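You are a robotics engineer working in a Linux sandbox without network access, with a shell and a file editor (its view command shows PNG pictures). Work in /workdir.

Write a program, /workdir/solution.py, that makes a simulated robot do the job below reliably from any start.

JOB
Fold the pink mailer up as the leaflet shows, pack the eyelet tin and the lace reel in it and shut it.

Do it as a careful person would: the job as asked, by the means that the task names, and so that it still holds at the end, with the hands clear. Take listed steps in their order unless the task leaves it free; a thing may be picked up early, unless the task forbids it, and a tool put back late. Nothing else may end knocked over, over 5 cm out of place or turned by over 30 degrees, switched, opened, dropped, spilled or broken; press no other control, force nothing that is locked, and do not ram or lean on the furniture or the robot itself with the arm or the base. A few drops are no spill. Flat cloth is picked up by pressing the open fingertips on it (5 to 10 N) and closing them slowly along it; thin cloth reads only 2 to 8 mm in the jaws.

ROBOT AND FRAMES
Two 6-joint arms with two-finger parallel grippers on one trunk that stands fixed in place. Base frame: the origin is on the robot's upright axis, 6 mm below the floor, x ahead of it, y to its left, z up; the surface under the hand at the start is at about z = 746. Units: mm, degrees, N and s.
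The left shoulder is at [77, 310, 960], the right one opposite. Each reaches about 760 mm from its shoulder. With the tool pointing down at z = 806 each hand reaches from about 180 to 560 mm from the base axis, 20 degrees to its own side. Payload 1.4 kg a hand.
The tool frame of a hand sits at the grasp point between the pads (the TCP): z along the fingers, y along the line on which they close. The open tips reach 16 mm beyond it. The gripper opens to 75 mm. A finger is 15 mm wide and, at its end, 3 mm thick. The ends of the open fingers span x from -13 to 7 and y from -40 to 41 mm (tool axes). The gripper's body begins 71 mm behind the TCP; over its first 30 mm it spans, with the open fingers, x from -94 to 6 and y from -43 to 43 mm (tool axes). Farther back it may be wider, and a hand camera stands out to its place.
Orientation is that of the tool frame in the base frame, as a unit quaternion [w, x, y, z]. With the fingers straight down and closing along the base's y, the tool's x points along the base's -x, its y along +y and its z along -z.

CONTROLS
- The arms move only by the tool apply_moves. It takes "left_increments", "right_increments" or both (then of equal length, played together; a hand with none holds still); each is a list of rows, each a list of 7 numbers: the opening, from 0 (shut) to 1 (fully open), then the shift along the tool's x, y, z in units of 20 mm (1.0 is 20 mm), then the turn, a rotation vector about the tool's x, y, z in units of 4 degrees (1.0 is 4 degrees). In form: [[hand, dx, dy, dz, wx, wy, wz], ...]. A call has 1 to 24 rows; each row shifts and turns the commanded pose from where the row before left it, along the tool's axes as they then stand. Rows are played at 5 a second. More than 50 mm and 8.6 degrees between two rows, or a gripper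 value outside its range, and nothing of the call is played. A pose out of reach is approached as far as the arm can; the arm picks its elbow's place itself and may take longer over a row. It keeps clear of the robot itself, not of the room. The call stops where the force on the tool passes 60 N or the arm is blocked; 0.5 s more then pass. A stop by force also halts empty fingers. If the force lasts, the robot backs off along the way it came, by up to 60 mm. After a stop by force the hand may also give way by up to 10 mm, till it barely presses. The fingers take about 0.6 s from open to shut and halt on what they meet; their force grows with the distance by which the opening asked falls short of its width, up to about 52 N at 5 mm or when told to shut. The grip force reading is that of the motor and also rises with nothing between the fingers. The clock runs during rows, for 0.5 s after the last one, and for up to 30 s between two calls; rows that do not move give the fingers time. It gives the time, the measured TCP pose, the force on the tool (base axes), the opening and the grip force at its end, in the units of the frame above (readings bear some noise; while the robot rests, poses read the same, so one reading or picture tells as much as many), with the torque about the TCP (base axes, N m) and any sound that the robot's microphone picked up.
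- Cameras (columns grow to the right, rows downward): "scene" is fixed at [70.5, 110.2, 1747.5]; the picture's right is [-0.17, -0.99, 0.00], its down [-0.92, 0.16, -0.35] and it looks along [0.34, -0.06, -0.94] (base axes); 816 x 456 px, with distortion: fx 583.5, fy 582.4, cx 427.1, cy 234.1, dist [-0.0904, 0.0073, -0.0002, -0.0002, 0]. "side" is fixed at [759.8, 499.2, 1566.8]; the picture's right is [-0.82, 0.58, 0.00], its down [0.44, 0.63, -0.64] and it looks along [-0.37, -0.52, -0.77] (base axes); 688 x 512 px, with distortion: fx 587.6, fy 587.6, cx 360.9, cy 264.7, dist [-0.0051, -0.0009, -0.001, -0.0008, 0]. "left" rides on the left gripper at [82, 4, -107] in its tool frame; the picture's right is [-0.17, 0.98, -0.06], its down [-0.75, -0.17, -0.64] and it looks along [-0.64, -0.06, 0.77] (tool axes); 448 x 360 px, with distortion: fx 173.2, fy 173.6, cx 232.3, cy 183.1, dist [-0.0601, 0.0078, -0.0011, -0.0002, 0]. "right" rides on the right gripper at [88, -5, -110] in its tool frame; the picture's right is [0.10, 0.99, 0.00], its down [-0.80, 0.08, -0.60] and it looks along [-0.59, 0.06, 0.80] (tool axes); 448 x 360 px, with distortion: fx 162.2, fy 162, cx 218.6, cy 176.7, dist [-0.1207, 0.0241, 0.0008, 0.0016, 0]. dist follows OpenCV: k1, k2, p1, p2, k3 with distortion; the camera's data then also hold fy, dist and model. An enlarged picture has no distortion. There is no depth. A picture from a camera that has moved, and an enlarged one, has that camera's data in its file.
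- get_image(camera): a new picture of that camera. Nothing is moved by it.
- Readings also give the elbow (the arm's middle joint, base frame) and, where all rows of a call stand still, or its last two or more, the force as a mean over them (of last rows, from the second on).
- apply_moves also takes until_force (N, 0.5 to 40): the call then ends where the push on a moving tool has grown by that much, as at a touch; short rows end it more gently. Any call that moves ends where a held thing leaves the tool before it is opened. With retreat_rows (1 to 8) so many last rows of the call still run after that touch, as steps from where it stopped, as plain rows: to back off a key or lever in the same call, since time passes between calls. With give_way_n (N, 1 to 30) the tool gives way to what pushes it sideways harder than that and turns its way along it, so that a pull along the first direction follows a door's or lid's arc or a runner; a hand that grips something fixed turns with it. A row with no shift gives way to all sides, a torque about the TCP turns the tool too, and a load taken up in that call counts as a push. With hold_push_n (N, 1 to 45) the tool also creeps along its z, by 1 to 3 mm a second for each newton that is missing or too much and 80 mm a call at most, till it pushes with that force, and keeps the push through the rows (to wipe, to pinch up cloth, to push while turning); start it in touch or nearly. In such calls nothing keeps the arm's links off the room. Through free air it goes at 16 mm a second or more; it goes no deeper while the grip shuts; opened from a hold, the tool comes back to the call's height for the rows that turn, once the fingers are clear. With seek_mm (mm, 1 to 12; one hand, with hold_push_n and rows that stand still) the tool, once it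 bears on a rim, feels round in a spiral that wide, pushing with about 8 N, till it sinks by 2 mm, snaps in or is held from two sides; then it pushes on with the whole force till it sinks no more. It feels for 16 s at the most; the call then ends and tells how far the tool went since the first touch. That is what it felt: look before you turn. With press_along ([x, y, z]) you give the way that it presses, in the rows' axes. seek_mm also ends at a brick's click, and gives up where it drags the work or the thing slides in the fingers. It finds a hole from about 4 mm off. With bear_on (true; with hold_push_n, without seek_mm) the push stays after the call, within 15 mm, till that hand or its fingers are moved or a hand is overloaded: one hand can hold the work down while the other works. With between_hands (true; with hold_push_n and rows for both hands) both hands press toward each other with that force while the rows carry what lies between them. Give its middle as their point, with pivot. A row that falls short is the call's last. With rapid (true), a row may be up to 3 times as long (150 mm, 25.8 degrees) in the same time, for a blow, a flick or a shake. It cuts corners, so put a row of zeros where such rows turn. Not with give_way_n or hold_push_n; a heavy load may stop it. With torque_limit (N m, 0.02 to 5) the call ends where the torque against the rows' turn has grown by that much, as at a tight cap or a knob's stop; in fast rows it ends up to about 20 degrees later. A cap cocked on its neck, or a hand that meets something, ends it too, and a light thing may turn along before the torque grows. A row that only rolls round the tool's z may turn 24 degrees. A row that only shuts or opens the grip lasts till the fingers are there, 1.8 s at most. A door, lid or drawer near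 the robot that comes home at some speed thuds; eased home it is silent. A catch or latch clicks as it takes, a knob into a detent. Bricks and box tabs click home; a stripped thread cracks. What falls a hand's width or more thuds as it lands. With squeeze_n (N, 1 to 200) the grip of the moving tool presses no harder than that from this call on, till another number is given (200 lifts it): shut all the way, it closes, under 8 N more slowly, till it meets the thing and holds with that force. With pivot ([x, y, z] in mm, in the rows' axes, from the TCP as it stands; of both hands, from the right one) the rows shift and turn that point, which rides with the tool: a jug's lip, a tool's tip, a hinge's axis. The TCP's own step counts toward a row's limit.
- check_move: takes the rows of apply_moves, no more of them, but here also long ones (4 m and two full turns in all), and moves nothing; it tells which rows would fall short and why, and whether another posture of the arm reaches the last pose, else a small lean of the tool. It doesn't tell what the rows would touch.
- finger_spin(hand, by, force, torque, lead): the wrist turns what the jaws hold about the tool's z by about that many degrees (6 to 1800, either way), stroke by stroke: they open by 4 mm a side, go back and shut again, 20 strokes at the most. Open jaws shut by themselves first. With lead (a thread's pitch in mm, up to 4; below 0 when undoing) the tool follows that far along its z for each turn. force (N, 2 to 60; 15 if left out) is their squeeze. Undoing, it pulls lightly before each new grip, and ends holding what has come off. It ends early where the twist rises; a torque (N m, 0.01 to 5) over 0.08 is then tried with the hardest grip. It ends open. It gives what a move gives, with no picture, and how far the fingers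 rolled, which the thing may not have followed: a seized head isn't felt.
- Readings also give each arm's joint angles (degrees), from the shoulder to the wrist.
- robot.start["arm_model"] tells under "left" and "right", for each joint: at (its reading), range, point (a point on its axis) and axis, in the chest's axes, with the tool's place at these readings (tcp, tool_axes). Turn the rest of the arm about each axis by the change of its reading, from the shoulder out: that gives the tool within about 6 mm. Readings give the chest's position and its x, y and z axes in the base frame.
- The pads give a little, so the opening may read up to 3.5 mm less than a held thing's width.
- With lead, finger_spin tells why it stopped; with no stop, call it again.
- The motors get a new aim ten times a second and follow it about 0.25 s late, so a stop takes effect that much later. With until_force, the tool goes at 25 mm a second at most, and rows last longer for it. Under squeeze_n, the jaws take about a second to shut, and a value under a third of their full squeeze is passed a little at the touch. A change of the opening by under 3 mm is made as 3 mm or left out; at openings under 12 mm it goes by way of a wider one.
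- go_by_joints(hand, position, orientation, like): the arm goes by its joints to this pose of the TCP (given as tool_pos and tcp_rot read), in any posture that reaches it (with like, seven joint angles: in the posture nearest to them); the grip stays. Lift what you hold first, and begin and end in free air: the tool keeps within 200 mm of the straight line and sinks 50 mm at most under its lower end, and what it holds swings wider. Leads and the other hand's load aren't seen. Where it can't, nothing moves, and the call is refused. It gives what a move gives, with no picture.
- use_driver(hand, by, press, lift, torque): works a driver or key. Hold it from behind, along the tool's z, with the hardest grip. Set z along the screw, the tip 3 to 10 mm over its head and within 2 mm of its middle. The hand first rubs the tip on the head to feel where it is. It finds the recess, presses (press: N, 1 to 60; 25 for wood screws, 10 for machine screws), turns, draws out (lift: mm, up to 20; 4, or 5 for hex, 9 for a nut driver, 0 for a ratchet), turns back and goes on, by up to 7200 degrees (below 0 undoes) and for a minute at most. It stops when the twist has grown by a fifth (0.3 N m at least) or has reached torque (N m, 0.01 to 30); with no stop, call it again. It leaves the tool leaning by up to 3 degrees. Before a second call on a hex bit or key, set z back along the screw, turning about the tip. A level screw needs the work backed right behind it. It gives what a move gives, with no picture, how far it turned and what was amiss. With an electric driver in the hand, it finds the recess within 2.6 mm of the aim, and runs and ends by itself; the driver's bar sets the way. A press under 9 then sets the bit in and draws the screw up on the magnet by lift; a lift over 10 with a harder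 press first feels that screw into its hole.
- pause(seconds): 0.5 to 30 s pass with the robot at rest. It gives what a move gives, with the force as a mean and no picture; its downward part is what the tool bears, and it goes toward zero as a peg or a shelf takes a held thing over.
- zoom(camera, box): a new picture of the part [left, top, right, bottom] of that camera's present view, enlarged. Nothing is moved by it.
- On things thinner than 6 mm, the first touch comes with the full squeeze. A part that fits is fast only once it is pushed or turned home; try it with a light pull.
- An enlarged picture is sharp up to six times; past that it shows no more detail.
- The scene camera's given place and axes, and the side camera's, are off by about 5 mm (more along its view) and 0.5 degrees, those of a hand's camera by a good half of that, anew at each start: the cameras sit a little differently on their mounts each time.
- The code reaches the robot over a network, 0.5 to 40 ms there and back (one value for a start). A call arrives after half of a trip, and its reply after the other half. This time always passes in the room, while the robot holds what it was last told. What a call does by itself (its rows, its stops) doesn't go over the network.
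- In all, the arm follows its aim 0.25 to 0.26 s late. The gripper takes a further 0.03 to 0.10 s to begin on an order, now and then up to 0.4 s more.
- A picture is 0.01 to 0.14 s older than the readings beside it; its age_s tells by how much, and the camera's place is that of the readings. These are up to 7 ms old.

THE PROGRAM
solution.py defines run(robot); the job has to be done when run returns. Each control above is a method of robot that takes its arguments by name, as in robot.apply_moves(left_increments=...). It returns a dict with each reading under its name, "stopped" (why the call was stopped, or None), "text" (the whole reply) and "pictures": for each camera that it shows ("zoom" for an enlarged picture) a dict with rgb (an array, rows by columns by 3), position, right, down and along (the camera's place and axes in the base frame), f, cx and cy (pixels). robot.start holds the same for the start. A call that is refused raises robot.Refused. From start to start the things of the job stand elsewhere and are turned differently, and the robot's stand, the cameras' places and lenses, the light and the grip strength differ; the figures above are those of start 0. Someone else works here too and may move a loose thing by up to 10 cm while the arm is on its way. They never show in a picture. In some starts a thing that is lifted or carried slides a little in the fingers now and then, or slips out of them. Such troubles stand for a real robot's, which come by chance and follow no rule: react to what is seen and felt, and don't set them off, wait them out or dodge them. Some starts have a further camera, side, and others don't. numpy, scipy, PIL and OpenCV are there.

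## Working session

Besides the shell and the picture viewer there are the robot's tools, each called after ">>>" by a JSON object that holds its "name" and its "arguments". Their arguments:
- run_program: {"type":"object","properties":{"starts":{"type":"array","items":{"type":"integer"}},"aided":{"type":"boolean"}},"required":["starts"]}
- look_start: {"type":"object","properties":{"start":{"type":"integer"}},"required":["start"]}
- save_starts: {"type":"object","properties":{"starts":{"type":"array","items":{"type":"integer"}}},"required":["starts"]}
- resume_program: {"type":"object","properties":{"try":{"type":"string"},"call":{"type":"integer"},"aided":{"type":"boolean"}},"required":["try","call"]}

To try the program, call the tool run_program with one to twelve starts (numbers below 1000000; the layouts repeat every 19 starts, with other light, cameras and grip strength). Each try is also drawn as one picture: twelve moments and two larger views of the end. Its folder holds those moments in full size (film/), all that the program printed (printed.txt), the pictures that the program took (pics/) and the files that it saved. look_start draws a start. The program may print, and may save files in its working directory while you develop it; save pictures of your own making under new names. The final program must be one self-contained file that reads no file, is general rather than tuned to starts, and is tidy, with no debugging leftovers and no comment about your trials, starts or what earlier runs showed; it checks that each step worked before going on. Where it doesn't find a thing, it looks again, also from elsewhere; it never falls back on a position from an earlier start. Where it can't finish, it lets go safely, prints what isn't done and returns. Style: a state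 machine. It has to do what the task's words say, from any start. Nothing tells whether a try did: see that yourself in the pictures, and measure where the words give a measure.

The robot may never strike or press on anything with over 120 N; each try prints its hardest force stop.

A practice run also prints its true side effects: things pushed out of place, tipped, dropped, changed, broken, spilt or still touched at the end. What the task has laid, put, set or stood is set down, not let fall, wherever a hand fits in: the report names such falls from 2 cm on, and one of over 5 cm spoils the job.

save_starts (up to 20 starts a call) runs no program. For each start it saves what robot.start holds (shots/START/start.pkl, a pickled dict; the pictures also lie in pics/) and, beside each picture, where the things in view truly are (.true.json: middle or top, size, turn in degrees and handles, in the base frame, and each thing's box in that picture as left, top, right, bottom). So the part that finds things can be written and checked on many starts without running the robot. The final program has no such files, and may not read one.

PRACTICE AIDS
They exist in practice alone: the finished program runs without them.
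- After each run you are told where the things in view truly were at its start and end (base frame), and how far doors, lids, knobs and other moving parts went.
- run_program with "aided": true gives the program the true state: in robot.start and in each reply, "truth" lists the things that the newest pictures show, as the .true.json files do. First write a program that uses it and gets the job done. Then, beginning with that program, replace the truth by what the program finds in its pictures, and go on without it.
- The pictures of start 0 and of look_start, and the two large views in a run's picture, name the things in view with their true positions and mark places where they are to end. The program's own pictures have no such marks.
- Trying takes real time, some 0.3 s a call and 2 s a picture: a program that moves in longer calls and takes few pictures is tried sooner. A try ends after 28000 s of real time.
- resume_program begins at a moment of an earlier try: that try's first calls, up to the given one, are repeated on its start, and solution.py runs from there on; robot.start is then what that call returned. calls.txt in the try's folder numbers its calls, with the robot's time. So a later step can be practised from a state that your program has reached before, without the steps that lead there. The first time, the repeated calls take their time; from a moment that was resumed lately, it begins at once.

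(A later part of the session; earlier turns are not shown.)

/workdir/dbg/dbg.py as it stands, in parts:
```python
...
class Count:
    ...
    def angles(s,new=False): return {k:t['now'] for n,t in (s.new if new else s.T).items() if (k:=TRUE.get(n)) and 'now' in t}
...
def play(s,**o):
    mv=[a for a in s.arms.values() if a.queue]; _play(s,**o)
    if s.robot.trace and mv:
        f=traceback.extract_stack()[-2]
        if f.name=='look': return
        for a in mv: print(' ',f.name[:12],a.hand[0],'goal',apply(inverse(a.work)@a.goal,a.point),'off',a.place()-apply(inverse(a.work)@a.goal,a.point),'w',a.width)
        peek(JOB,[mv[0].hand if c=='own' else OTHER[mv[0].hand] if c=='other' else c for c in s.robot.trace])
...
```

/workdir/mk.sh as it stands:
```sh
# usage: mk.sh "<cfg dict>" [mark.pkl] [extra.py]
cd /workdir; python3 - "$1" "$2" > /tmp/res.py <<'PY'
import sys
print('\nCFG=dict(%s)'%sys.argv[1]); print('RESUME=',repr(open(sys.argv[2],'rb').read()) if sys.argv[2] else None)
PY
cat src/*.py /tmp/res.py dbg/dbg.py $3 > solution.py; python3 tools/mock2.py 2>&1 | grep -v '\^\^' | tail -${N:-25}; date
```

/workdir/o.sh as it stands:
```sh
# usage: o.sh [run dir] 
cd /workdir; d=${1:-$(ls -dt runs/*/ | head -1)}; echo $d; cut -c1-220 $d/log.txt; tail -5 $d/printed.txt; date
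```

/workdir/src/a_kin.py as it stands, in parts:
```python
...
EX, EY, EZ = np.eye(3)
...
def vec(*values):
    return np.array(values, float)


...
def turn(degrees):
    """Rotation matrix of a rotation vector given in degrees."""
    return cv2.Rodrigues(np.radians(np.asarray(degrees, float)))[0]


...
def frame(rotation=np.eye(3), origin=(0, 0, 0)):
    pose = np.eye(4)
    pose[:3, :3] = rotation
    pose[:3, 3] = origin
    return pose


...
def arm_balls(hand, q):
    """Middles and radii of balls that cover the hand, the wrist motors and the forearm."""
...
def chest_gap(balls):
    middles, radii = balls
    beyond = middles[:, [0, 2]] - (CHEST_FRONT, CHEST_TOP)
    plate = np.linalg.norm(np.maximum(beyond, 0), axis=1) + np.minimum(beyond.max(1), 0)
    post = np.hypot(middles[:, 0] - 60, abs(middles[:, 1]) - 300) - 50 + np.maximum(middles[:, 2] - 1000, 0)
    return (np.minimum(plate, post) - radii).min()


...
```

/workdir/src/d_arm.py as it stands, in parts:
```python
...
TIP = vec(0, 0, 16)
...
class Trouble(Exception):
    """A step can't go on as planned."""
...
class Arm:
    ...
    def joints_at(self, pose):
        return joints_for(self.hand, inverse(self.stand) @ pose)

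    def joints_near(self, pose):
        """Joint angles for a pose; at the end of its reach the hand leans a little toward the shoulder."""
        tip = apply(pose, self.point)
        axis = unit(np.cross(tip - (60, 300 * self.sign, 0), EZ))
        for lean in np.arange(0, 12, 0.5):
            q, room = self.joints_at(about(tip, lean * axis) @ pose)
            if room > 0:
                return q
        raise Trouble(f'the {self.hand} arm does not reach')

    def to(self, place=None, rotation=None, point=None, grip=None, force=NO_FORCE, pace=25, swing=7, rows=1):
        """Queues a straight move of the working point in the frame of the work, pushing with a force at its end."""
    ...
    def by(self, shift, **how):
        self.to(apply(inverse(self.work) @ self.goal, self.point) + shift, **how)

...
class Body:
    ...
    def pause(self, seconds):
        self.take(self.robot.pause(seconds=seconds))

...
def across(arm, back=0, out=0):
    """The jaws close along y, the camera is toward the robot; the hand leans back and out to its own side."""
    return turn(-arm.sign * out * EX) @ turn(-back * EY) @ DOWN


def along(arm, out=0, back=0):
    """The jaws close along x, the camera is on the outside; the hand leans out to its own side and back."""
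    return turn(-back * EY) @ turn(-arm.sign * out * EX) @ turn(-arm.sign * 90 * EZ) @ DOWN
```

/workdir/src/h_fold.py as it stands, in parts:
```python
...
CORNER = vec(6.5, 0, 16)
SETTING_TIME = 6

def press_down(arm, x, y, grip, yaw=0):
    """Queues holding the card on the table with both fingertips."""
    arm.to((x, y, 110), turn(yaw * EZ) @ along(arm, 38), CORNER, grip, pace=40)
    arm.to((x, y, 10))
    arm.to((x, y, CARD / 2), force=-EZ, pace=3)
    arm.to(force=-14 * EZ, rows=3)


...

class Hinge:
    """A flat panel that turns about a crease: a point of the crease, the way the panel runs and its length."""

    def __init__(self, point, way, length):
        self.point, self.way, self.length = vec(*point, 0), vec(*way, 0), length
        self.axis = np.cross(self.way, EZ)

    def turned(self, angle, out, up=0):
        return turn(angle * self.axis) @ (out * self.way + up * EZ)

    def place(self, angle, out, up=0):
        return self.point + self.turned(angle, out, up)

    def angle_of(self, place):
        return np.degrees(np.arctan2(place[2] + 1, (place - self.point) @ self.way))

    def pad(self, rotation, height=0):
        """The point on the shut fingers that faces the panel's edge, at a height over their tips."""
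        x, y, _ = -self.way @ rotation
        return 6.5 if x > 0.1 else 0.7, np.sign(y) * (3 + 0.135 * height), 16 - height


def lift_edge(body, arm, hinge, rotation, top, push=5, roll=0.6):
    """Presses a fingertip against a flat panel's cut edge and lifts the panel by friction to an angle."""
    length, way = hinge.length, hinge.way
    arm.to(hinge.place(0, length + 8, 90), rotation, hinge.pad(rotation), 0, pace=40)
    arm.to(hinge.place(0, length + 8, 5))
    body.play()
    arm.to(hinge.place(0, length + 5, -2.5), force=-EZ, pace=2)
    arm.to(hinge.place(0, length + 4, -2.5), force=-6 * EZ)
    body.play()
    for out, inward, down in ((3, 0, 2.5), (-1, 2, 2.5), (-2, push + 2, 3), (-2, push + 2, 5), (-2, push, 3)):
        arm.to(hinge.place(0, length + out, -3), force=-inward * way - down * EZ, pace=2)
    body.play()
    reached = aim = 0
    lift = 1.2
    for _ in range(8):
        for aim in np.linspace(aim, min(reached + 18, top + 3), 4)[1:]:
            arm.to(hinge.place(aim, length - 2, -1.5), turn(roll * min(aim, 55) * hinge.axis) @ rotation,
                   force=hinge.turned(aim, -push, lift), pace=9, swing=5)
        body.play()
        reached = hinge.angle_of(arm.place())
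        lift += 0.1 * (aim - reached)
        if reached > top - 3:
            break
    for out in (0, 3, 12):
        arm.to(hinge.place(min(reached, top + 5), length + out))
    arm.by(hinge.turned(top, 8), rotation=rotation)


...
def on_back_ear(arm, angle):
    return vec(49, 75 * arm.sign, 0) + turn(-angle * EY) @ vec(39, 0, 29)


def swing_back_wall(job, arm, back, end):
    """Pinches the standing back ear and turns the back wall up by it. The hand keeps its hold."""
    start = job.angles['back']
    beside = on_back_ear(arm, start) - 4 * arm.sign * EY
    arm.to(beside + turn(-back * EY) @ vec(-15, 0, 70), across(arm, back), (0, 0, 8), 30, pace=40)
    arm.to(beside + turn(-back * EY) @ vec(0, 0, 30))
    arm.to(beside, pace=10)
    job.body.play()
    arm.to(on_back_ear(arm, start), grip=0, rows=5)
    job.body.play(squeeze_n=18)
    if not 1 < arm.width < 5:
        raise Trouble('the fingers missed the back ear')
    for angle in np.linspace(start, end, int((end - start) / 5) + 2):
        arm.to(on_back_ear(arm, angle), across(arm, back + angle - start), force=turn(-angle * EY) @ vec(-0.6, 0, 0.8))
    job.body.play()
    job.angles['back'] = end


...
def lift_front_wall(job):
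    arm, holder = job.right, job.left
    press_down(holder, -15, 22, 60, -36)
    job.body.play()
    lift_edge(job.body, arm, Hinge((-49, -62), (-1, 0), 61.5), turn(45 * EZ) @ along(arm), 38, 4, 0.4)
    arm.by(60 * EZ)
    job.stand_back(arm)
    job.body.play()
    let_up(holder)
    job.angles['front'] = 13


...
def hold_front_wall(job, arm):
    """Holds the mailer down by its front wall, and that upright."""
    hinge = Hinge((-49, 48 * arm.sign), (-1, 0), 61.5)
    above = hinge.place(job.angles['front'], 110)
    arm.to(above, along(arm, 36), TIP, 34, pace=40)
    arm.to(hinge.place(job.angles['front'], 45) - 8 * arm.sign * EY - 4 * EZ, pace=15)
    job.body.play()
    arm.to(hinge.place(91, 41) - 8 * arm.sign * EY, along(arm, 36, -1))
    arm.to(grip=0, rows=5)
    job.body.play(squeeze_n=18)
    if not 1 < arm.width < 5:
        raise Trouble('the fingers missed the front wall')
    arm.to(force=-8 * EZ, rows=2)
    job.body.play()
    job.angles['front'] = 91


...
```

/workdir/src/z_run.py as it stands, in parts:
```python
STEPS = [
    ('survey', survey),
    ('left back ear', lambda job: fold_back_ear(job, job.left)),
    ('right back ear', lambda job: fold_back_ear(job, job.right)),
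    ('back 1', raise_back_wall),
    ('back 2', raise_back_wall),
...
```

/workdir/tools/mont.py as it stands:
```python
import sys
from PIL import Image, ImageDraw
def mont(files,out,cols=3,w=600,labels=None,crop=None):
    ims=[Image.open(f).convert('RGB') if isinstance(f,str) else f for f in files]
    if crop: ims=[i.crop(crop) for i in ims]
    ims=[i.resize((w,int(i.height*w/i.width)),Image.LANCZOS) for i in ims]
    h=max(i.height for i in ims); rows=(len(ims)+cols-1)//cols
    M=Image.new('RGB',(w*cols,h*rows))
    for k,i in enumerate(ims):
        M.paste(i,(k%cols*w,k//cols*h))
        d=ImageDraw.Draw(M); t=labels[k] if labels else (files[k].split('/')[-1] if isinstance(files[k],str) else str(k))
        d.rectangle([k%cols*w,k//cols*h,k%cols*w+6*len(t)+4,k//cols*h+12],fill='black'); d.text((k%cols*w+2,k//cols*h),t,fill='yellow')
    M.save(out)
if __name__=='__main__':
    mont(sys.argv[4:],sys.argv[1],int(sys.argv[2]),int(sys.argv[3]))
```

View /workdir/runs/043_start0/film.png

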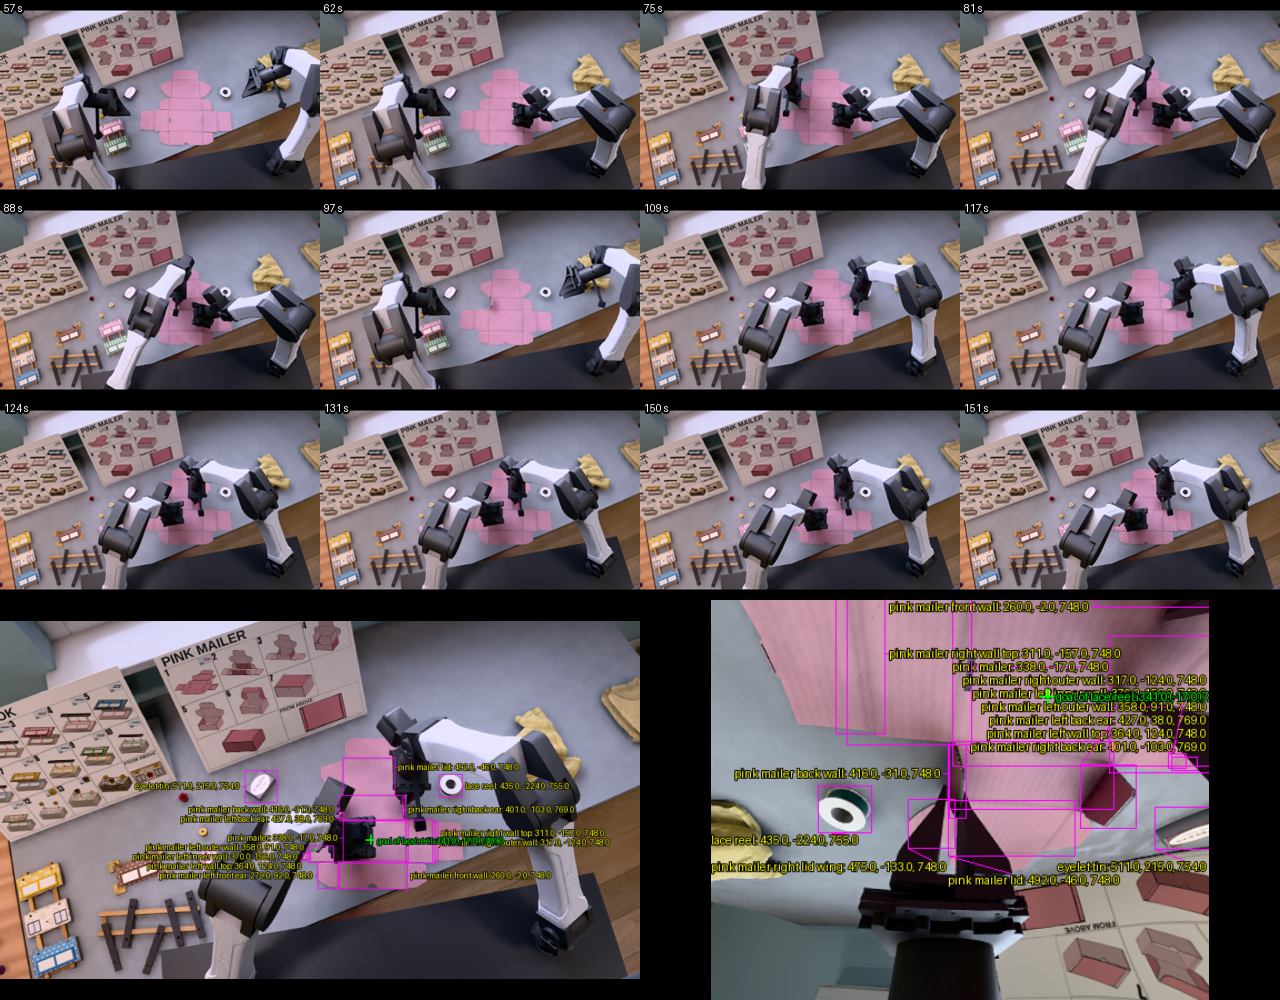

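```bash
cd /workdir && grep -ih -E "width|w=| w " runs/02[5-9]*/log.txt runs/03*/log.txt | cut -c1-200 | head -20; grep -n "width" exp/lib*.py | head
```

```text
under r goal [  80. -112.    1.] tip [  79.7 -112.7    1.6] F [-0.6  0.3  1. ] w 22.1
in r goal [ 80.  -89.7  10.3] tip [ 81.1 -91.6   9.9] F [-0.4 -1.5 -0.1] w 22.1
fork r goal [ 80.  -89.7  10.3] tip [ 82.9 -90.2  10.5] F [-1.  -1.3  2.1] w 2.6
up r goal [ 74.6 -89.7  20.3] tip [ 77.4 -89.4  21.8] F [ 4.  -1.7 -3. ] w 2.6
up r goal [ 66.1 -89.7  27.8] tip [ 68.6 -89.8  28.6] F [ 3.6 -1.6 -5.7] w 2.6
up r goal [ 49.9 -89.7  32.7] tip [ 51.3 -89.   35.4] F [ 7.4 -4.6 -3.2] w 2.9
raise r goal [ 59.7 -58.   53.5] tip [ 78.7 -63.   55. ] F [ 6.1 -2.3 -4.3] w 23.0
fold r goal [ -5. -50.   3.] tip [ 13.5 -58.5   8.8] F [ 3.1 -9.3 12.3] w 22.4
fold r goal [ -5. -50.   3.] tip [ 13.4 -58.9   8.6] F [ 2.7 -8.9 11.7] w 21.8
fold r goal [ -5. -50.   3.] tip [ 10.5 -58.8   8.7] F [ 2.4 -8.3 12. ] w 21.8
up r goal [ 49.9 -89.7  32.7] tip [ 50.2 -90.2  35.5] F [ 5.9 -4.2 -2.2] w 2.9
up r goal [ 49.9 -89.7  32.7] tip [ 48.5 -88.9  34. ] F [ 7.5 -2.6 -6.5] w 2.6
neg l goal [123.6  30.  106.5] tip [116.   19.3 107.2] F [-5.9  0.1  2.8] w 0.0
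neg l goal [140.9  30.   91.9] tip [132.  20.  93.] F [-5.8  1.6  2.1] w 0.0
neg l goal [155.5  30.   74.6] tip [152.1  23.   78.8] F [-6.4  1.9  2. ] w 0.0
flat r goal [103. -50.   3.] tip [106.5 -44.3  10.2] F [-2.7 -1.9  5.7] w 0.0
down l goal [ 75.  124.   -2.5] tip [ 74.3 129.2  -2. ] F [-0.5  0.6  5.5] w 0.0
push l goal [ 75. 118.  -3.] tip [ 74.7 115.4  -1.8] F [-7.9  5.8  3.9] w 0.0
engage l goal [ 75.  118.9  10.2] tip [ 74.4 116.4  11.6] F [-3.1  4.   1.7] w 0.0
upright l goal [75.  76.5 44. ] tip [74.3 79.4 43.9] F [-6.9  3.3  0.6] w 0.0
exp/lib0.py:3:np.set_printoptions(precision=1,suppress=True,linewidth=200)
exp/lib0.py:13:        s.robot=robot; s.r=robot.start; s.cmd={h:reading(s.r,h) for h in HANDS}; s.g={h:s.r[h+'_gripper_width']/75 for h in HANDS}; s.log=[]; s.T={}
exp/lib1.py:44:        print(t,h[0],'goal',apply(s.goal[h],s.pt[h]),'tip',s.tip(h),'F',np.array(s.r[h+'_contact_force'])@MB[h][:3,:3],'w',s.r[h+'_gripper_width'])
exp/lib2.py:17:        I=inverse(s.B); print(t,h[0],'goal',apply(I@s.goal[h],s.pt[h]),'tip',apply(I,s.tip(h)),'F',np.array(s.r[h+'_contact_force'])@MB[h][:3,:3],'w',s.r[h+'_gripper_width'])
```

```bash
cd /workdir && python3 - <<'E'
p='src/h_fold.py'; s=open(p).read()
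s=s.replace('''class Hinge:''','''def pinch(body, arm, place, squeeze=18):
    """Shuts the fingers on one layer of card."""
    arm.to(place, grip=0, rows=7)
    body.play(squeeze_n=squeeze)
    if arm.width > 4:
        body.pause(1)
    if not 0.8 < arm.width < 5:
        raise Trouble(f'the {arm.hand} fingers missed the card')


class Hinge:''')
s=s.replace('''    arm.to(on_back_ear(arm, start), grip=0, rows=5)
    job.body.play(squeeze_n=18)
    if not 1 < arm.width < 5:
        raise Trouble('the fingers missed the back ear')
''','''    pinch(job.body, arm, on_back_ear(arm, start))
''')
s=s.replace('''    arm.to(grip=0, rows=5)
    job.body.play(squeeze_n=18)
    if not 1 < arm.width < 5:
        raise Trouble('the fingers missed the front wall')
''','''    pinch(job.body, arm, None)
''')
open(p,'w').write(s)
E
N=8 sh mk.sh "trace=['back 1','back 2','lift front','front'],cams=('own',),last='front'" runs/043_start0/mark_086.pkl
```

```text
back 1
back 2
slide
  warn [('slide', 843)] {'l left back ear': -1, 'l back': -1}
lift front
front
right front ear
mock time 142
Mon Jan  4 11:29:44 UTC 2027
```

>>> {"name": "resume_program", "arguments": {"try": "043_start0", "call": 86, "aided": true}}

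```text
start 0: the program ran to its end; ended at 288 s after 80 calls; force stops 0; side effects: none; picture: runs/044_start0/film.png
truly, at the start (base frame, mm): pink mailer middle [334.0, -16.0, 748.0], turned -101.0 degrees; eyelet tin middle [511.0, 215.0, 754.0], turned -42.0 degrees; pink mailer inside top [338.0, -17.0, 749.0], turned -101.0 degrees; lace reel middle [435.0, -224.0, 755.0], turned 5.0 degrees; spacer strip middle [227.0, 436.0, 759.0], turned 12.0 degrees; board rest middle [239.0, 494.0, 752.0], turned -6.0 degrees; spacer strip middle [240.0, 534.0, 759.0], turned -12.0 degrees; spacer strip middle [237.0, 389.0, 759.0], turned 12.0 degrees; pink mailer right inner wall middle [301.0, -189.0, 748.0], turned to -0.0 degrees (shut 90.0, open 0.0); pink mailer right wall top middle [307.0, -157.0, 748.0], turned to -0.0 degrees (shut 90.0, open 0.0); spacer strip middle [178.0, 485.0, 755.0], turned -26.0 degrees; pink mailer right back ear middle [393.0, -126.0, 748.0], turned to 0.0 degrees (shut 90.0, open 0.0); pink mailer right outer wall middle [314.0, -124.0, 748.0], turned to -0.0 degrees (shut 90.0, open 0.0); book back board middle [359.0, 513.0, 769.0], turned -78.0 degrees; spacer strip middle [197.0, 577.0, 756.0], turned 12.0 degrees; pink mailer right lid wing middle [472.0, -134.0, 748.0], turned to 0.0 degrees (shut 90.0, open 0.0)
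truly, at the end (base frame, mm): pink mailer middle [414.0, -28.0, 748.0], turned -94.0 degrees; eyelet tin middle [511.0, 215.0, 754.0], turned -42.0 degrees; pink mailer inside top [418.0, -28.0, 749.0], turned -94.0 degrees; lace reel middle [467.0, -226.0, 755.0], turned 11.0 degrees; pink mailer left inner wall middle [427.0, 148.0, 748.0], turned to 0.0 degrees (shut 90.0, open 0.0); pink mailer right inner wall middle [400.0, -203.0, 748.0], turned to 0.0 degrees (shut 90.0, open 0.0); thumb nut middle [466.0, 308.0, 752.0], turned 102.0 degrees; pink mailer right wall top middle [403.0, -170.0, 748.0], turned to 0.1 degrees (shut 90.0, open 0.0); pink mailer left wall top middle [425.0, 115.0, 748.0], turned to 0.1 degrees (shut 90.0, open 0.0); book page middle [356.0, 318.0, 760.0], turned -78.0 degrees; pink mailer right outer wall middle [406.0, -136.0, 748.0], turned to 0.0 degrees (shut 90.0, open 0.0); pink mailer left outer wall middle [422.0, 81.0, 748.0], turned to -0.0 degrees (shut 90.0, open 0.0); thumb nut middle [421.0, 359.0, 752.0], turned 143.0 degrees; pink mailer right back ear middle [473.0, -108.0, 780.0], turned to 89.4 degrees (shut 90.0, open 0.0); board rest middle [316.0, 310.0, 751.0], turned -78.0 degrees; pink mailer right lid wing middle [552.0, -128.0, 798.0], turned to 0.0 degrees (shut 90.0, open 0.0)
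truly, parts that move: pink mailer right inner wall turns from 90 (shut) to 0 (open) degrees: -0 at the start, -0 to 0.1 on the way, 0 at the end; pink mailer right wall top turns from 90 (shut) to 0 (open) degrees: -0 at the start, -0 to 0.1 on the way, 0.1 at the end; pink mailer right back ear turns from 90 (shut) to 0 (open) degrees: 0 at the start, 0 to 172 on the way, 89.4 at the end; pink mailer right outer wall turns from 90 (shut) to 0 (open) degrees: -0 at the start, -0 to 0.1 on the way, 0 at the end; pink mailer right lid wing turns from 90 (shut) to 0 (open) degrees: 0 at the start, 0 to 0 on the way, 0 at the end; pink mailer left inner wall turns from 90 (shut) to 0 (open) degrees: -0 at the start, -0 to -0 on the way, 0 at the end; pink mailer left wall top turns from 90 (shut) to 0 (open) degrees: -0 at the start, -0 to 0.1 on the way, 0.1 at the end; pink mailer left outer wall turns from 90 (shut) to 0 (open) degrees: -0 at the start, -0 to -0 on the way, -0 at the end
```

```bash
cd /workdir && sh o.sh
```

```text
runs/044_start0/
MARK 86 back 1 t=140
  raise_back_w l goal [-25.   35.    1.5] off [-0.   4.9 -2. ] w 35.8
     ==  89 [ 1. -1.  0.] 0  lbe=102 rbe=102
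  swing_back_w r goal [ 88. -71.  29.] off [-0.9  2.7  1. ] w 30.1
     ==  91 [ 2. -1.  0.] 0  lbe=102 rbe=102
  pinch r goal [ 88. -75.  29.] off [-0.   0.7 -0.9] w 2.6
     ==  93 [ 2. -1.  0.] 0  lbe=102 rbe=91
  swing_back_w r goal [ 53.5 -75.   48.4] off [-0.2 -0.9 -2.4] w 2.6
     ==  95 [ 1. -1.  0.] 0  back=47 lbe=102 rbe=90
  raise_back_w r goal [  72.2 -220.4  130. ] off [-2.7 -0.8 -0.3] w 23.4
     ==  98 [ 1. -1.  0.] 0  back=17 lbe=102 rbe=90
     == look 103 [ 1. -2.  0.] 0  rbe=90
MARK 103 back 2 t=171
  raise_back_w l goal [-25.   35.    1.5] off [ 0.3  5.7 -2.2] w 35.8
     ==  106 [0. 0. 0.] 0  back=17 lbe=102 rbe=90
  swing_back_w r goal [ 77.9 -71.   39.1] off [-0.3  1.3  1.4] w 29.4
     ==  108 [0. 0. 0.] 0  back=17 lbe=102 rbe=90
  pinch r goal [ 77.9 -75.   39.1] off [-0.8 -0.2 -1. ] w 2.6
     ==  110 [0. 0. 0.] 0  back=17 lbe=102 rbe=91
  swing_back_w r goal [ 39.3 -75.   47.6] off [-1.2 -0.8 -1.1] w 2.6
     ==  112 [ 0. -1.  0.] -1  back=64 lbe=102 rbe=89
  raise_back_w r goal [  72.2 -220.4  130. ] off [-1.7  0.5 -0.8] w 24.3
     ==  115 [ 0. -1.  0.] -1  back=28 lbe=102 rbe=89
     == look 119 [ 0. -1.  0.] -1  rbe=89
MARK 119 slide t=202
     == look 127 [ 4. -7.  0.] -5  rbe=89
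MARK 127 lift front t=218
  lift_front_w l goal [-15.   22.    1.5] off [ 2.   3.6 -3. ] w 59.8
     ==  130 [0. 0. 0.] 0  back=28 lbe=102 rbe=89
  lift_edge r goal [-118.5  -62.     5. ] off [-0.3  0.   0.4] w 0.0
     ==  132 [0. 0. 0.] 0  back=28 lbe=102 rbe=89
  lift_edge r goal [-114.5  -62.    -2.5] off [-3.8 -0.5  0.7] w 0.0
     ==  134 [0. 0. 0.] 0  back=28 lbe=102 rbe=89
  lift_edge r goal [-108.5  -62.    -3. ] off [ 1.9 -1.1  1.7] w 0.0
     ==  136 [1. 0. 0.] 0  back=28 lbe=102 rbe=89
  lift_edge r goal [-106.1  -62.    17. ] off [23.7  9.4  2.9] w 0.0
     ==  138 [1. 0. 0.] 0  back=28 lbe=102 rbe=89
  lift_edge r goal [-94.9 -62.   37.9] off [17.   5.5 -2.9] w 0.0
     ==  140 [1. 0. 0.] 0  back=28 lbe=102 rbe=89
  lift_front_w r goal [  34.8 -227.9  130. ] off [ 1.1 -0.  -0.1] w 0.0
     ==  143 [1. 0. 0.] 0  back=28 lbe=102 rbe=89
     == look 148 [ 0. -1.  0.] 0  rbe=89
MARK 148 front t=250
  fold_front_w l goal [ -5.  140.    1.5] off [-1.3  3.  -1.7] w 69.8
     ==  151 [ 1. -1.  0.] 0  back=28 lbe=102
  push_over r goal [-120.5  -30.    -0.5] off [0.6 1.9 0.3] w 0.0
     ==  153 [ 1. -1.  0.] 0  back=28 lbe=102
  push_over r goal [-110.5  -30.    -0.5] off [4.8 2.1 1.2] w 0.0
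     ==  155 [ 2. -1.  0.] 0  back=28 lbe=102 rbe=89
  push_over r goal [ 13. -30.   8.] off [-2.4 -1.  -7.6] w 0.0
     ==  157 [ 2. -1.  0.] 1  back=28 lbe=102 rbe=89
  fold_front_w r goal [  34.8 -227.9  130. ] off [-1.   0.4 -1.3] w 0.0
     ==  161 [ 2. -1.  0.] 1  back=28 lbe=102
     == look 166 [ 2. -2.  0.] 1  rbe=89
MARK 166 right front ear t=288
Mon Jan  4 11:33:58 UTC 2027
```

```bash
cd /workdir && ls runs/044_start0/pics | grep png | tr '\n' ' '; python3 tools/mont.py v/m.png 3 448 $(ls runs/044_start0/pics/*.png | sed -n '21,26p')
```

```text
109_right.png 112_left.png 115_right.png 117_right.png 119_right.png 123_right.png 127_zoom.png 128_left.png 129_right.png 132_left.png 135_right.png 137_right.png 139_right.png 143_right.png 145_zoom.png 146_left.png 147_right.png 154_zoom.png 155_left.png 156_right.png 160_left.png 162_right.png 164_right.png 166_right.png 169_right.png 171_right.png 174_right.png 178_zoom.png 179_left.png 180_right.png 183_left.png 185_right.png 188_right.png 190_right.png 195_right.png 198_zoom.png 199_left.png 200_right.png 
```

View /workdir/v/m.png

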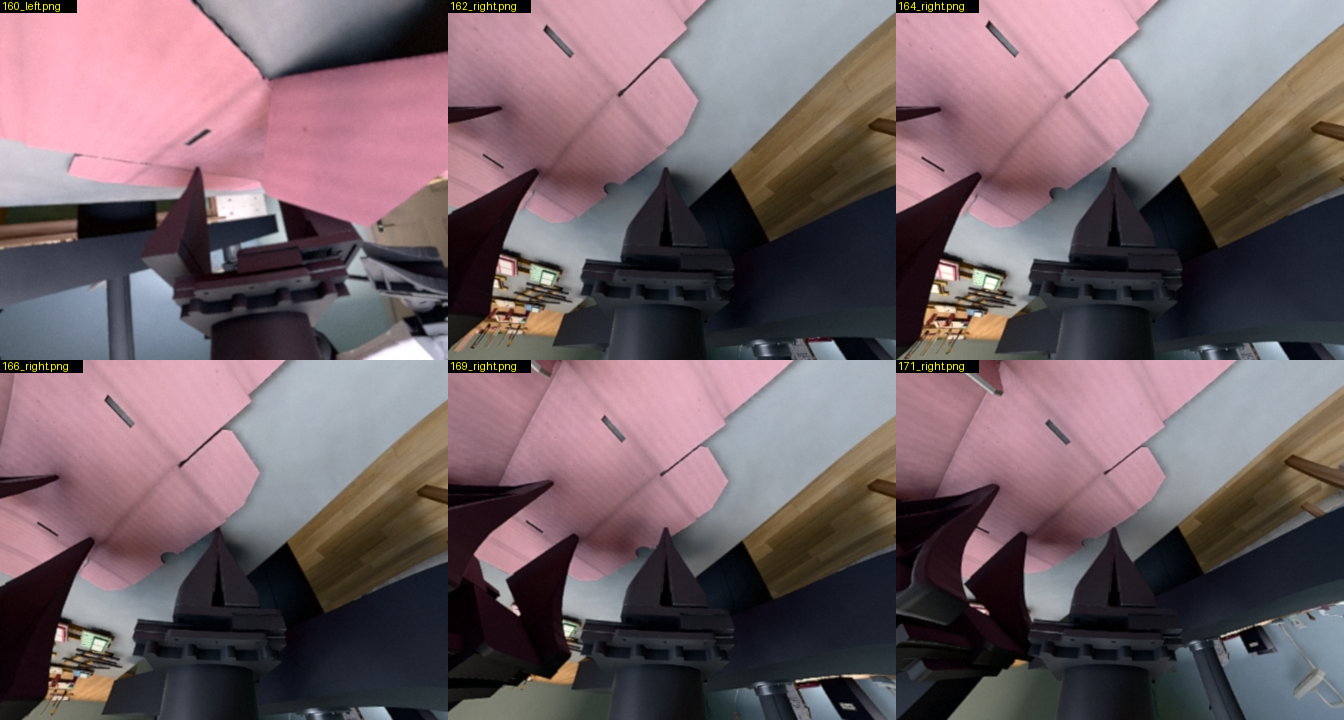

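```bash
cd /workdir && ls exp; grep -n "lift(" exp/*.py | cut -c1-220 | head -30; sed -n '/def lift/,/^def /p' exp/lib2.py | head -40
```

```text
cal1.py
carve.py
e1.py
e10.py
e11.py
e12.py
e13.py
e14.py
e15.py
e16.py
e17.py
e18.py
e19.py
e2.py
e20.py
e21.py
e22.py
e3.py
e4.py
e5.py
e6.py
e7.py
e8.py
e9.py
lib0.py
lib1.py
lib2.py
lib3.py
exp/e14.py:6:    lift(G,l,'left back ear',(75,75),(0,1),45,T(l,0),top=42); L('lifted')
exp/e14.py:10:    lift(G,r,'right back ear',(75,-75),(0,-1),45,T(r,0),top=42); L('lifted')
exp/e14.py:19:    G.to(r,S(r,0),[-110,-30,90],g=0); lift(G,r,'front wall',(-49,-25),(-1,0),61.5,S(r,0),top=38); L('lifted')
exp/e15.py:13:    G.to(r,S(r,0),[-110,-30,90],g=0); lift(G,r,'front wall',(-49,-25),(-1,0),61.5,S(r,0),top=38); L('lifted')
exp/e4.py:9:    def lift(tilt,f,top,op=1):
exp/e4.py:21:    for top in (30,45,70): lift(10,8,top); L('rel')
exp/e5.py:9:    def lift(tilt,f,top,op=1):
exp/e5.py:21:    lift(10,8,35); L('rel')
exp/e8.py:8:    lift(G,r,'right back ear',(x,-75),(0,-1),45,RR,roll=.5); L('rel')
exp/lib2.py:37:def lift(G,h,name,c,way,L,R,top=35,f=5,roll=.6,res=1.2):
def lift(G,h,name,c,way,L,R,top=35,f=5,roll=.6,res=1.2):
    """c: point on the crease, way: direction of panel"""
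    c=vec(*c,0); way=vec(*way,0); ax=np.cross(way,EZ); G.pt[h]=vec(.7,-3*np.sign(R[:,1]@way),16); e=c+L*way
    G.to(h,R,e+8*way+20*EZ,e+8*way+5*EZ,g=0); G.to(h,R,e+5*way-2.5*EZ,e+4*way-2.5*EZ,v=2,F=[-EZ,-6*EZ],say='down'); G.to(h,R,e+3*way-3*EZ,e-way-3*EZ,*[e-2*way-3*EZ]*3,v=2,F=[-2.5*EZ,-2.5*EZ-2*way,-3*EZ-(f+2)*way,-5*EZ-(f+2)*way,-3*EZ-f*way],say='push')
    now=0; a=0; extra=0
    for k in range(8):
        an=np.linspace(a,min(now+18,top+3),4)[1:]; a=an[-1]
        G.to(h,[turn(ax*roll*min(b,55))@R for b in an],*[c+turn(ax*b)@((L-2)*way-1.5*EZ) for b in an],v=9,F=[turn(ax*b)@(-f*way+(res+extra)*EZ) for b in an])
        d=apply(inverse(G.B),G.tip(h))-c; now=np.degrees(np.arctan2(d[2]+1,d@way)); extra+=.1*(a-now); G.pic(h)
        print(' lift %.0f %.0f r %.1f true'%(a,now,np.hypot(d[2],d@way)),G.last.get('pink mailer '+name,{}).get('now'))
        if now>top-3: break
    G.to(h,[turn(ax*roll*min(a,55))@R]*3+[R],*[c+turn(ax*min(now,top+5))@(k*way) for k in (L,L+3,L+12,L+20)])
```

```bash
cd /workdir && grep -h -B3 -A8 "lift " runs/028*/log.txt runs/029*/log.txt | cut -c1-170 | head -40; cat exp/e15.py | cut -c1-260
```

```text
== held 106.0 [44.1 35.1  0. ] -3.0 0 {'lbe': 102, 'bw': 13, 'fw': 1} 
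down r goal [-114.5  -25.    -2.5] tip [-113.   -27.5   -1.7] F [-3.4 -5.8  5.2] w 0.0
push r goal [-108.5  -25.    -3. ] tip [-86.2 -32.7  -1.7] F [-1.9 -1.1  1.2] w 0.0
 lift 18 48 r 31.8 true 0.8
== lifted 118.9 [62.8 38.7  0. ] 3.0 0 {'fw': 1, 'lbe': 102, 'bw': 13} 
engage r goal [-109.3  -25.    12.4] tip [-87.2 -22.5  22.3] F [-2.3 -4.   1. ] w 0.0
upright r goal [-52.6 -25.   60.4] tip [-37.  -22.7  65.2] F [-3.1 -4.3  0.3] w 0.0
over r goal [  0.2 -25.    6.7] tip [  5.7 -25.9  -0.2] F [-3.7 -3.3  4.2] w 0.0
== over 134.0 [62.8 38.7  0. ] 3.0 0 {'bw': 13, 'fw': 1, 'rbe': 89, 'lbe': 102} 
== done 136.8 [62.8 38.7  0. ] 3.0 0 {'lbe': 102, 'fw': 1, 'rbe': 89} 
MARK front 104
== held 143.7 [61.8 38.5  0. ] 3.0 0 {'lbe': 102, 'fw': 1, 'bw': 14} 
def run(robot):
    G=Rig3(robot); l,r='left','right'
    def L(t,c=('left','right')): G.look(t,(20,0,30),160,c); G.sync()
    RL=S(l,38); RR=S(r,38)
    G.release(l,f=14); hold(G,l,RL,-32,25,f=14,g=.4); L('held')
    G.pt[r]=vec(0,0,8); E=lambda a:vec(49,-75,0)+turn(-a*EY)@vec(38,0,31); t=lambda a:T(r,a*.48)
    G.to(r,t(0),E(0)+[0,4,40],g=.4); G.to(r,t(0),E(0)+[0,3,0]); G.to(r,t(0),E(0),g=0,hold=3,opts=dict(squeeze_n=15),say='pinch')
    for an in (range(6,46,6),range(48,79,6)):
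        G.to(r,[t(a) for a in an],*[E(a) for a in an],v=9,F=[turn(-a*EY)@vec(-.66,0,.75)*(1+a/30) for a in an],say='up'); L('up')
    G.mark('up'); G.r=G.robot.pause(seconds=5); G.to(r,t(78),E(78),g=.3,hold=2); L('rel'); G.to(r,t(78),E(78)+[-10,0,50]); G.to(r,T(r,20),[0,-200,90])
    G.B=frame(turn(11*EZ),(48,45,0)); G.to(l,RL,[-32,25,1.5],F=[3,3,-12],v=6,w=2,say='drag'); L('dragged',('left','right','scene')); G.release(l,f=12); L('rel'); G.mark('dragged')
    hold(G,l,RL,0,150,f=14,g=.8); L('held')
    G.to(r,S(r,0),[-110,-30,90],g=0); lift(G,r,'front wall',(-49,-25),(-1,0),61.5,S(r,0),top=38); L('lifted')
    push_over(G,r,(-49,-25),(-1,0),61.5,S(r,0),rest=13,lean=8); L('done',('right','side')); G.mark('front')
    G.to(r,S(r,15),[-70,-110,100]); G.release(l,f=14); hold(G,l,RL,-5,60,f=14,g=.4); L('held')
    sweep(G,r,(-49,-75),(0,-1),(1,0),45,S(r,35),20); L('done',('right','side')); G.mark('fear')
```

```bash
cd /workdir && python3 - <<'E'
p='src/d_arm.py'; s=open(p).read()
s=s.replace('''    def joints_near(self, pose):''','''    def can(self, place, rotation, point=TIP):
        """Whether the arm can take a pose in the frame of the work."""
        q, room = self.joints_at(self.work @ frame(rotation, place - rotation @ point))
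        return room > 2 and chest_gap(arm_balls(self.hand, q)) > 28

    def joints_near(self, pose):''')
open(p,'w').write(s)
p='src/h_fold.py'; s=open(p).read()
s=s.replace("    lift = 1.2\n","    lift = push / 4\n")
s=s.replace('''    start = job.angles['back']
    back = max(4, start - 40)
    end = min(88, start + 52 - back)
    press_down(job.left, -25, 35, 36)
    job.body.play()
    swing_back_wall(job, job.right, back, end)
''','''    arm, start = job.right, job.angles['back']
    back, end = start - 38, start
    while back < 45 and not arm.can(on_back_ear(arm, start) + 30 * EZ, across(arm, back), PINCH):
        back += 2
    while end < 89 and back + end - start < 52 and arm.can(on_back_ear(arm, end), across(arm, back + end - start), PINCH):
        end += 2
    press_down(job.left, -25, 35, 36)
    job.body.play()
    swing_back_wall(job, job.right, back, end)
''')
s=s.replace("across(arm, back), (0, 0, 8), 30","across(arm, back), PINCH, 30").replace("SETTING_TIME = 6","PINCH = vec(0, 0, 8)\nSETTING_TIME = 6")
s=s.replace("press_down(holder, -15, 22, 60, -36)","press_down(holder, -8, 18, 70, -30)")
s=s.replace("Hinge((-49, -62), (-1, 0), 61.5), turn(45 * EZ) @ along(arm), 38, 4, 0.4)","Hinge((-49, -55), (-1, 0), 61.5), turn(45 * EZ) @ along(arm), 38, 8, 0.4)")
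open(p,'w').write(s)
E
N=8 sh mk.sh "trace=['lift front','front'],cams=('own',),last='front'" runs/043_start0/mark_086.pkl
```

```text
  warn [('raise_back_wall', 836), ('swing_back_wall', 814)] {'r room': 2}
back 2
slide
  warn [('slide', 852)] {'l left back ear': 0, 'l back': -1}
lift front
front
right front ear
mock time 144
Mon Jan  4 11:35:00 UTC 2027
```

>>> {"name": "resume_program", "arguments": {"try": "043_start0", "call": 86, "aided": true}}

```text
start 0: the program ran to its end; ended at 288 s after 68 calls; force stops 0; side effects: none; picture: runs/045_start0/film.png
truly, at the start (base frame, mm): pink mailer middle [334.0, -16.0, 748.0], turned -101.0 degrees; eyelet tin middle [511.0, 215.0, 754.0], turned -42.0 degrees; pink mailer inside top [338.0, -17.0, 749.0], turned -101.0 degrees; lace reel middle [435.0, -224.0, 755.0], turned 5.0 degrees; spacer strip middle [227.0, 436.0, 759.0], turned 12.0 degrees; board rest middle [239.0, 494.0, 752.0], turned -6.0 degrees; spacer strip middle [240.0, 534.0, 759.0], turned -12.0 degrees; spacer strip middle [237.0, 389.0, 759.0], turned 12.0 degrees; pink mailer right inner wall middle [301.0, -189.0, 748.0], turned to -0.0 degrees (shut 90.0, open 0.0); pink mailer right wall top middle [307.0, -157.0, 748.0], turned to -0.0 degrees (shut 90.0, open 0.0); spacer strip middle [178.0, 485.0, 755.0], turned -26.0 degrees; pink mailer right back ear middle [393.0, -126.0, 748.0], turned to 0.0 degrees (shut 90.0, open 0.0); pink mailer right outer wall middle [314.0, -124.0, 748.0], turned to -0.0 degrees (shut 90.0, open 0.0); book back board middle [359.0, 513.0, 769.0], turned -78.0 degrees; spacer strip middle [197.0, 577.0, 756.0], turned 12.0 degrees; pink mailer right lid wing middle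 [472.0, -134.0, 748.0], turned to 0.0 degrees (shut 90.0, open 0.0)
truly, at the end (base frame, mm): pink mailer middle [427.0, -18.0, 748.0], turned -82.0 degrees; eyelet tin middle [511.0, 215.0, 754.0], turned -42.0 degrees; pink mailer inside top [431.0, -18.0, 749.0], turned -82.0 degrees; lace reel middle [522.0, -215.0, 755.0], turned 13.0 degrees; pink mailer right inner wall middle [451.0, -192.0, 748.0], turned to 0.0 degrees (shut 90.0, open 0.0); pink mailer left inner wall middle [402.0, 156.0, 748.0], turned to 0.0 degrees (shut 90.0, open 0.0); thumb nut middle [466.0, 308.0, 752.0], turned 102.0 degrees; pink mailer right wall top middle [447.0, -160.0, 748.0], turned to 0.1 degrees (shut 90.0, open 0.0); pink mailer left wall top middle [407.0, 123.0, 748.0], turned to 0.1 degrees (shut 90.0, open 0.0); book page middle [356.0, 318.0, 760.0], turned -78.0 degrees; thumb nut middle [421.0, 359.0, 752.0], turned 143.0 degrees; pink mailer right outer wall middle [442.0, -126.0, 748.0], turned to 0.1 degrees (shut 90.0, open 0.0); pink mailer left outer wall middle [412.0, 90.0, 748.0], turned to -0.0 degrees (shut 90.0, open 0.0); pink mailer left lid wing middle [550.0, 89.0, 811.0], turned to 0.0 degrees (shut 90.0, open 0.0); board rest middle [316.0, 310.0, 751.0], turned -78.0 degrees; pink mailer left back ear middle [477.0, 60.0, 782.0], turned to 102.2 degrees (shut 90.0, open 0.0)
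truly, parts that move: pink mailer right inner wall turns from 90 (shut) to 0 (open) degrees: -0 at the start, -0 to -0 on the way, 0 at the end; pink mailer right wall top turns from 90 (shut) to 0 (open) degrees: -0 at the start, -0 to 0.1 on the way, 0.1 at the end; pink mailer right back ear turns from 90 (shut) to 0 (open) degrees: 0 at the start, 0 to 102.3 on the way, 89.9 at the end; pink mailer right outer wall turns from 90 (shut) to 0 (open) degrees: -0 at the start, -0 to 0.1 on the way, 0.1 at the end; pink mailer right lid wing turns from 90 (shut) to 0 (open) degrees: 0 at the start, 0 to 0 on the way, 0 at the end; pink mailer left inner wall turns from 90 (shut) to 0 (open) degrees: -0 at the start, -0 to -0 on the way, 0 at the end; pink mailer left wall top turns from 90 (shut) to 0 (open) degrees: -0 at the start, -0 to 0.1 on the way, 0.1 at the end; pink mailer left outer wall turns from 90 (shut) to 0 (open) degrees: 0 at the start, 0 to 0 on the way, -0 at the end
```

```bash
cd /workdir && sh o.sh
```

```text
runs/045_start0/
MARK 86 back 1 t=140
     == look 98 [ 0. -2.  0.] -1  rbe=90
MARK 98 back 2 t=172
     == look 110 [ 1. -2.  0.] 0  rbe=90
MARK 110 slide t=203
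     == look 118 [ 2. -7.  0.] -5  rbe=90
MARK 118 lift front t=219
  lift_front_w l goal [-8.  18.   1.5] off [ 1.   3.9 -2.8] w 69.8
     ==  121 [0. 0. 0.] 0  back=36 lbe=102 rbe=90
  lift_edge r goal [-118.5  -55.     5. ] off [0.7 0.3 0.3] w 0.0
     ==  123 [0. 0. 0.] 0  back=36 lbe=102 rbe=90
  lift_edge r goal [-114.5  -55.    -2.5] off [-3.8 -1.7  0.5] w 0.0
     ==  125 [0. 0. 0.] 0  back=36 lbe=102 rbe=90
  lift_edge r goal [-108.5  -55.    -3. ] off [33.8  9.4  8. ] w 0.0
     ==  127 [16. 11.  0.] 13  back=36 lbe=102 rbe=90
  lift_edge r goal [-106.1  -55.    17. ] off [49.3 16.7 13. ] w 0.0
     ==  129 [16. 11.  0.] 13  back=36 lbe=102 rbe=90
  lift_front_w r goal [  36.8 -227.8  130. ] off [ 1.4 -0.2 -0.5] w 0.0
     ==  132 [16. 11.  0.] 13  back=36 lbe=102 rbe=90
     == look 137 [15. 11.  0.] 13  lbe=102
MARK 137 front t=250
  fold_front_w l goal [ -5.  140.    1.5] off [-0.8  4.2 -1.7] w 69.8
     ==  139 [-0. -1.  0.] 0  back=36 lbe=102
  push_over r goal [-120.5  -30.    -1.5] off [ 1.8 -2.   0.8] w 0.0
     ==  141 [ 1. -1.  0.] 0  back=36 lbe=102 rbe=90
  push_over r goal [-110.5  -30.    -1.5] off [15.   6.3  3.9] w 0.0
     ==  143 [ 1. -1.  0.] 0  back=36 lbe=102 rbe=90
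  push_over r goal [ 14.  -30.    8.1] off [-1.8 -0.3 -7.7] w 0.0
     ==  146 [ 1. -1.  0.] 0  back=36 lbe=102 rbe=90
  fold_front_w r goal [ -31.2 -227.9  130. ] off [-0.3  0.1  0.1] w 0.0
     ==  150 [ 1. -1.  0.] 0  back=36 lbe=102
     == look 154 [ 1. -1.  0.] 0  lbe=102
MARK 154 right front ear t=288
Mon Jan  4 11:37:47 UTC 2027
```

```bash
cd /workdir && mkdir -p x && cat > x/f1.py <<'E'
def trial(job,rot,push,roll,y):
    arm=job.right; body=job.body; hinge=Hinge((-49,y),(-1,0),61.5); length,way=hinge.length,hinge.way
    job.robot.trace=()
    arm.to(hinge.place(0, length + 8, 60), rot, hinge.pad(rot), 0, pace=40)
    arm.to(hinge.place(0, length + 8, 5)); body.play()
    arm.to(hinge.place(0, length + 5, -2.5), force=-EZ, pace=2)
    arm.to(hinge.place(0, length + 4, -2.5), force=-6 * EZ); body.play()
    job.robot.trace=('right',)
    for out, inward, down in ((3, 0, 2.5), (-1, 2, 2.5), (-2, push, 3), (-2, push, 5), (-2, push, 3)):
        arm.to(hinge.place(0, length + out, -3), force=-inward * way - down * EZ, pace=2)
    body.play()
    for aim in (1,4,8,12,17,24,32):
        arm.to(hinge.place(aim, length - 2, -1.5), turn(roll * min(aim, 55) * hinge.axis) @ rot,force=hinge.turned(aim, -push, 1.2), pace=9, swing=5); body.play()
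        if np.linalg.norm((arm.place()-hinge.point)[[0,2]])<50: break
    job.robot.trace=()
    arm.to(arm.place()); arm.by((-10,0,10)); arm.by((-10,0,30)); body.play()
def exp(job):
    press_down(job.left, -8, 18, 70, -30); job.left.to(force=(-2,0,-16)); job.body.play()
    trial(job,turn(45 * EZ) @ along(job.right),5,.6,-55)
    trial(job,turn(25 * EZ) @ along(job.right),5,.2,-68)
STEPS[6]=('lift front',exp)
E
N=8 sh mk.sh "last='lift front'" runs/045_start0/mark_118.pkl x/f1.py; grep -n "" runs/045_start0/calls.txt | sed -n '112,124p'
```

```text
lift front
  warn [('look', 661)] {'l left back ear': -1}
front
mock time 37
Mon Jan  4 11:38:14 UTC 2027
112:112 209.9 s apply_moves
113:113 212.8 s apply_moves
114:114 218.3 s apply_moves
115:115 219.1 s apply_moves
116:116 219.1 s zoom
117:117 219.2 s get_image
118:118 219.2 s get_image
119:119 224.7 s apply_moves
120:120 226.0 s apply_moves
121:121 226.1 s get_image
122:122 231.4 s apply_moves
123:123 231.5 s get_image
124:124 233.2 s apply_moves
```

>>> {"name": "resume_program", "arguments": {"try": "045_start0", "call": 118, "aided": true}}

```text
start 0: the program ran to its end; ended at 253 s after 30 calls; force stops 0; side effects: none; picture: runs/046_start0/film.png
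truly, at the start (base frame, mm): pink mailer middle [334.0, -16.0, 748.0], turned -101.0 degrees; eyelet tin middle [511.0, 215.0, 754.0], turned -42.0 degrees; pink mailer inside top [338.0, -17.0, 749.0], turned -101.0 degrees; lace reel middle [435.0, -224.0, 755.0], turned 5.0 degrees; spacer strip middle [227.0, 436.0, 759.0], turned 12.0 degrees; board rest middle [239.0, 494.0, 752.0], turned -6.0 degrees; spacer strip middle [240.0, 534.0, 759.0], turned -12.0 degrees; spacer strip middle [237.0, 389.0, 759.0], turned 12.0 degrees; pink mailer right inner wall middle [301.0, -189.0, 748.0], turned to -0.0 degrees (shut 90.0, open 0.0); pink mailer right wall top middle [307.0, -157.0, 748.0], turned to -0.0 degrees (shut 90.0, open 0.0); spacer strip middle [178.0, 485.0, 755.0], turned -26.0 degrees; pink mailer right back ear middle [393.0, -126.0, 748.0], turned to 0.0 degrees (shut 90.0, open 0.0); pink mailer right outer wall middle [314.0, -124.0, 748.0], turned to -0.0 degrees (shut 90.0, open 0.0); book back board middle [359.0, 513.0, 769.0], turned -78.0 degrees; spacer strip middle [197.0, 577.0, 756.0], turned 12.0 degrees; pink mailer right lid wing middle [472.0, -134.0, 748.0], turned to 0.0 degrees (shut 90.0, open 0.0)
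truly, at the end (base frame, mm): pink mailer middle [432.0, 93.0, 748.0], turned -76.0 degrees; eyelet tin middle [515.0, 220.0, 754.0], turned -48.0 degrees; pink mailer inside top [436.0, 94.0, 749.0], turned -76.0 degrees; lace reel middle [464.0, -225.0, 755.0], turned 10.0 degrees; pink mailer left back ear middle [471.0, 183.0, 782.0], turned to 82.4 degrees (shut 90.0, open 0.0); pink mailer left lid wing middle [543.0, 214.0, 810.0], turned to 0.0 degrees (shut 90.0, open 0.0); pink mailer left outer wall middle [405.0, 199.0, 748.0], turned to 0.0 degrees (shut 90.0, open 0.0); pink mailer left wall top middle [396.0, 231.0, 748.0], turned to -0.0 degrees (shut 90.0, open 0.0); pink mailer left inner wall middle [388.0, 263.0, 748.0], turned to 0.0 degrees (shut 90.0, open 0.0); thumb nut middle [466.0, 308.0, 752.0], turned 102.0 degrees; pink mailer left front ear middle [332.0, 167.0, 748.0], turned to 0.0 degrees (shut 90.0, open 0.0); pink mailer back wall middle [504.0, 111.0, 765.0], turned to 35.2 degrees (shut 90.0, open 0.0); pink mailer lid middle [565.0, 127.0, 810.0], turned to -0.2 degrees (shut 90.0, open 0.0); book page middle [354.0, 321.0, 760.0], turned -76.0 degrees; thumb nut middle [421.0, 359.0, 752.0], turned 143.0 degrees; board rest middle [315.0, 312.0, 751.0], turned -76.0 degrees
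truly, parts that move: pink mailer right inner wall turns from 90 (shut) to 0 (open) degrees: -0 at the start, -0 to -0 on the way, 0 at the end; pink mailer right wall top turns from 90 (shut) to 0 (open) degrees: -0 at the start, -0 to -0 on the way, 0 at the end; pink mailer right back ear turns from 90 (shut) to 0 (open) degrees: 0 at the start, 0 to 102.3 on the way, 89.9 at the end; pink mailer right outer wall turns from 90 (shut) to 0 (open) degrees: -0 at the start, -0 to 0.1 on the way, 0.1 at the end; pink mailer right lid wing turns from 90 (shut) to 0 (open) degrees: 0 at the start, 0 to 0 on the way, 0 at the end; pink mailer left inner wall turns from 90 (shut) to 0 (open) degrees: -0 at the start, -0 to -0 on the way, 0 at the end; pink mailer left wall top turns from 90 (shut) to 0 (open) degrees: -0 at the start, -0 to -0 on the way, -0 at the end; pink mailer left outer wall turns from 90 (shut) to 0 (open) degrees: 0 at the start, 0 to 0 on the way, 0 at the end
```

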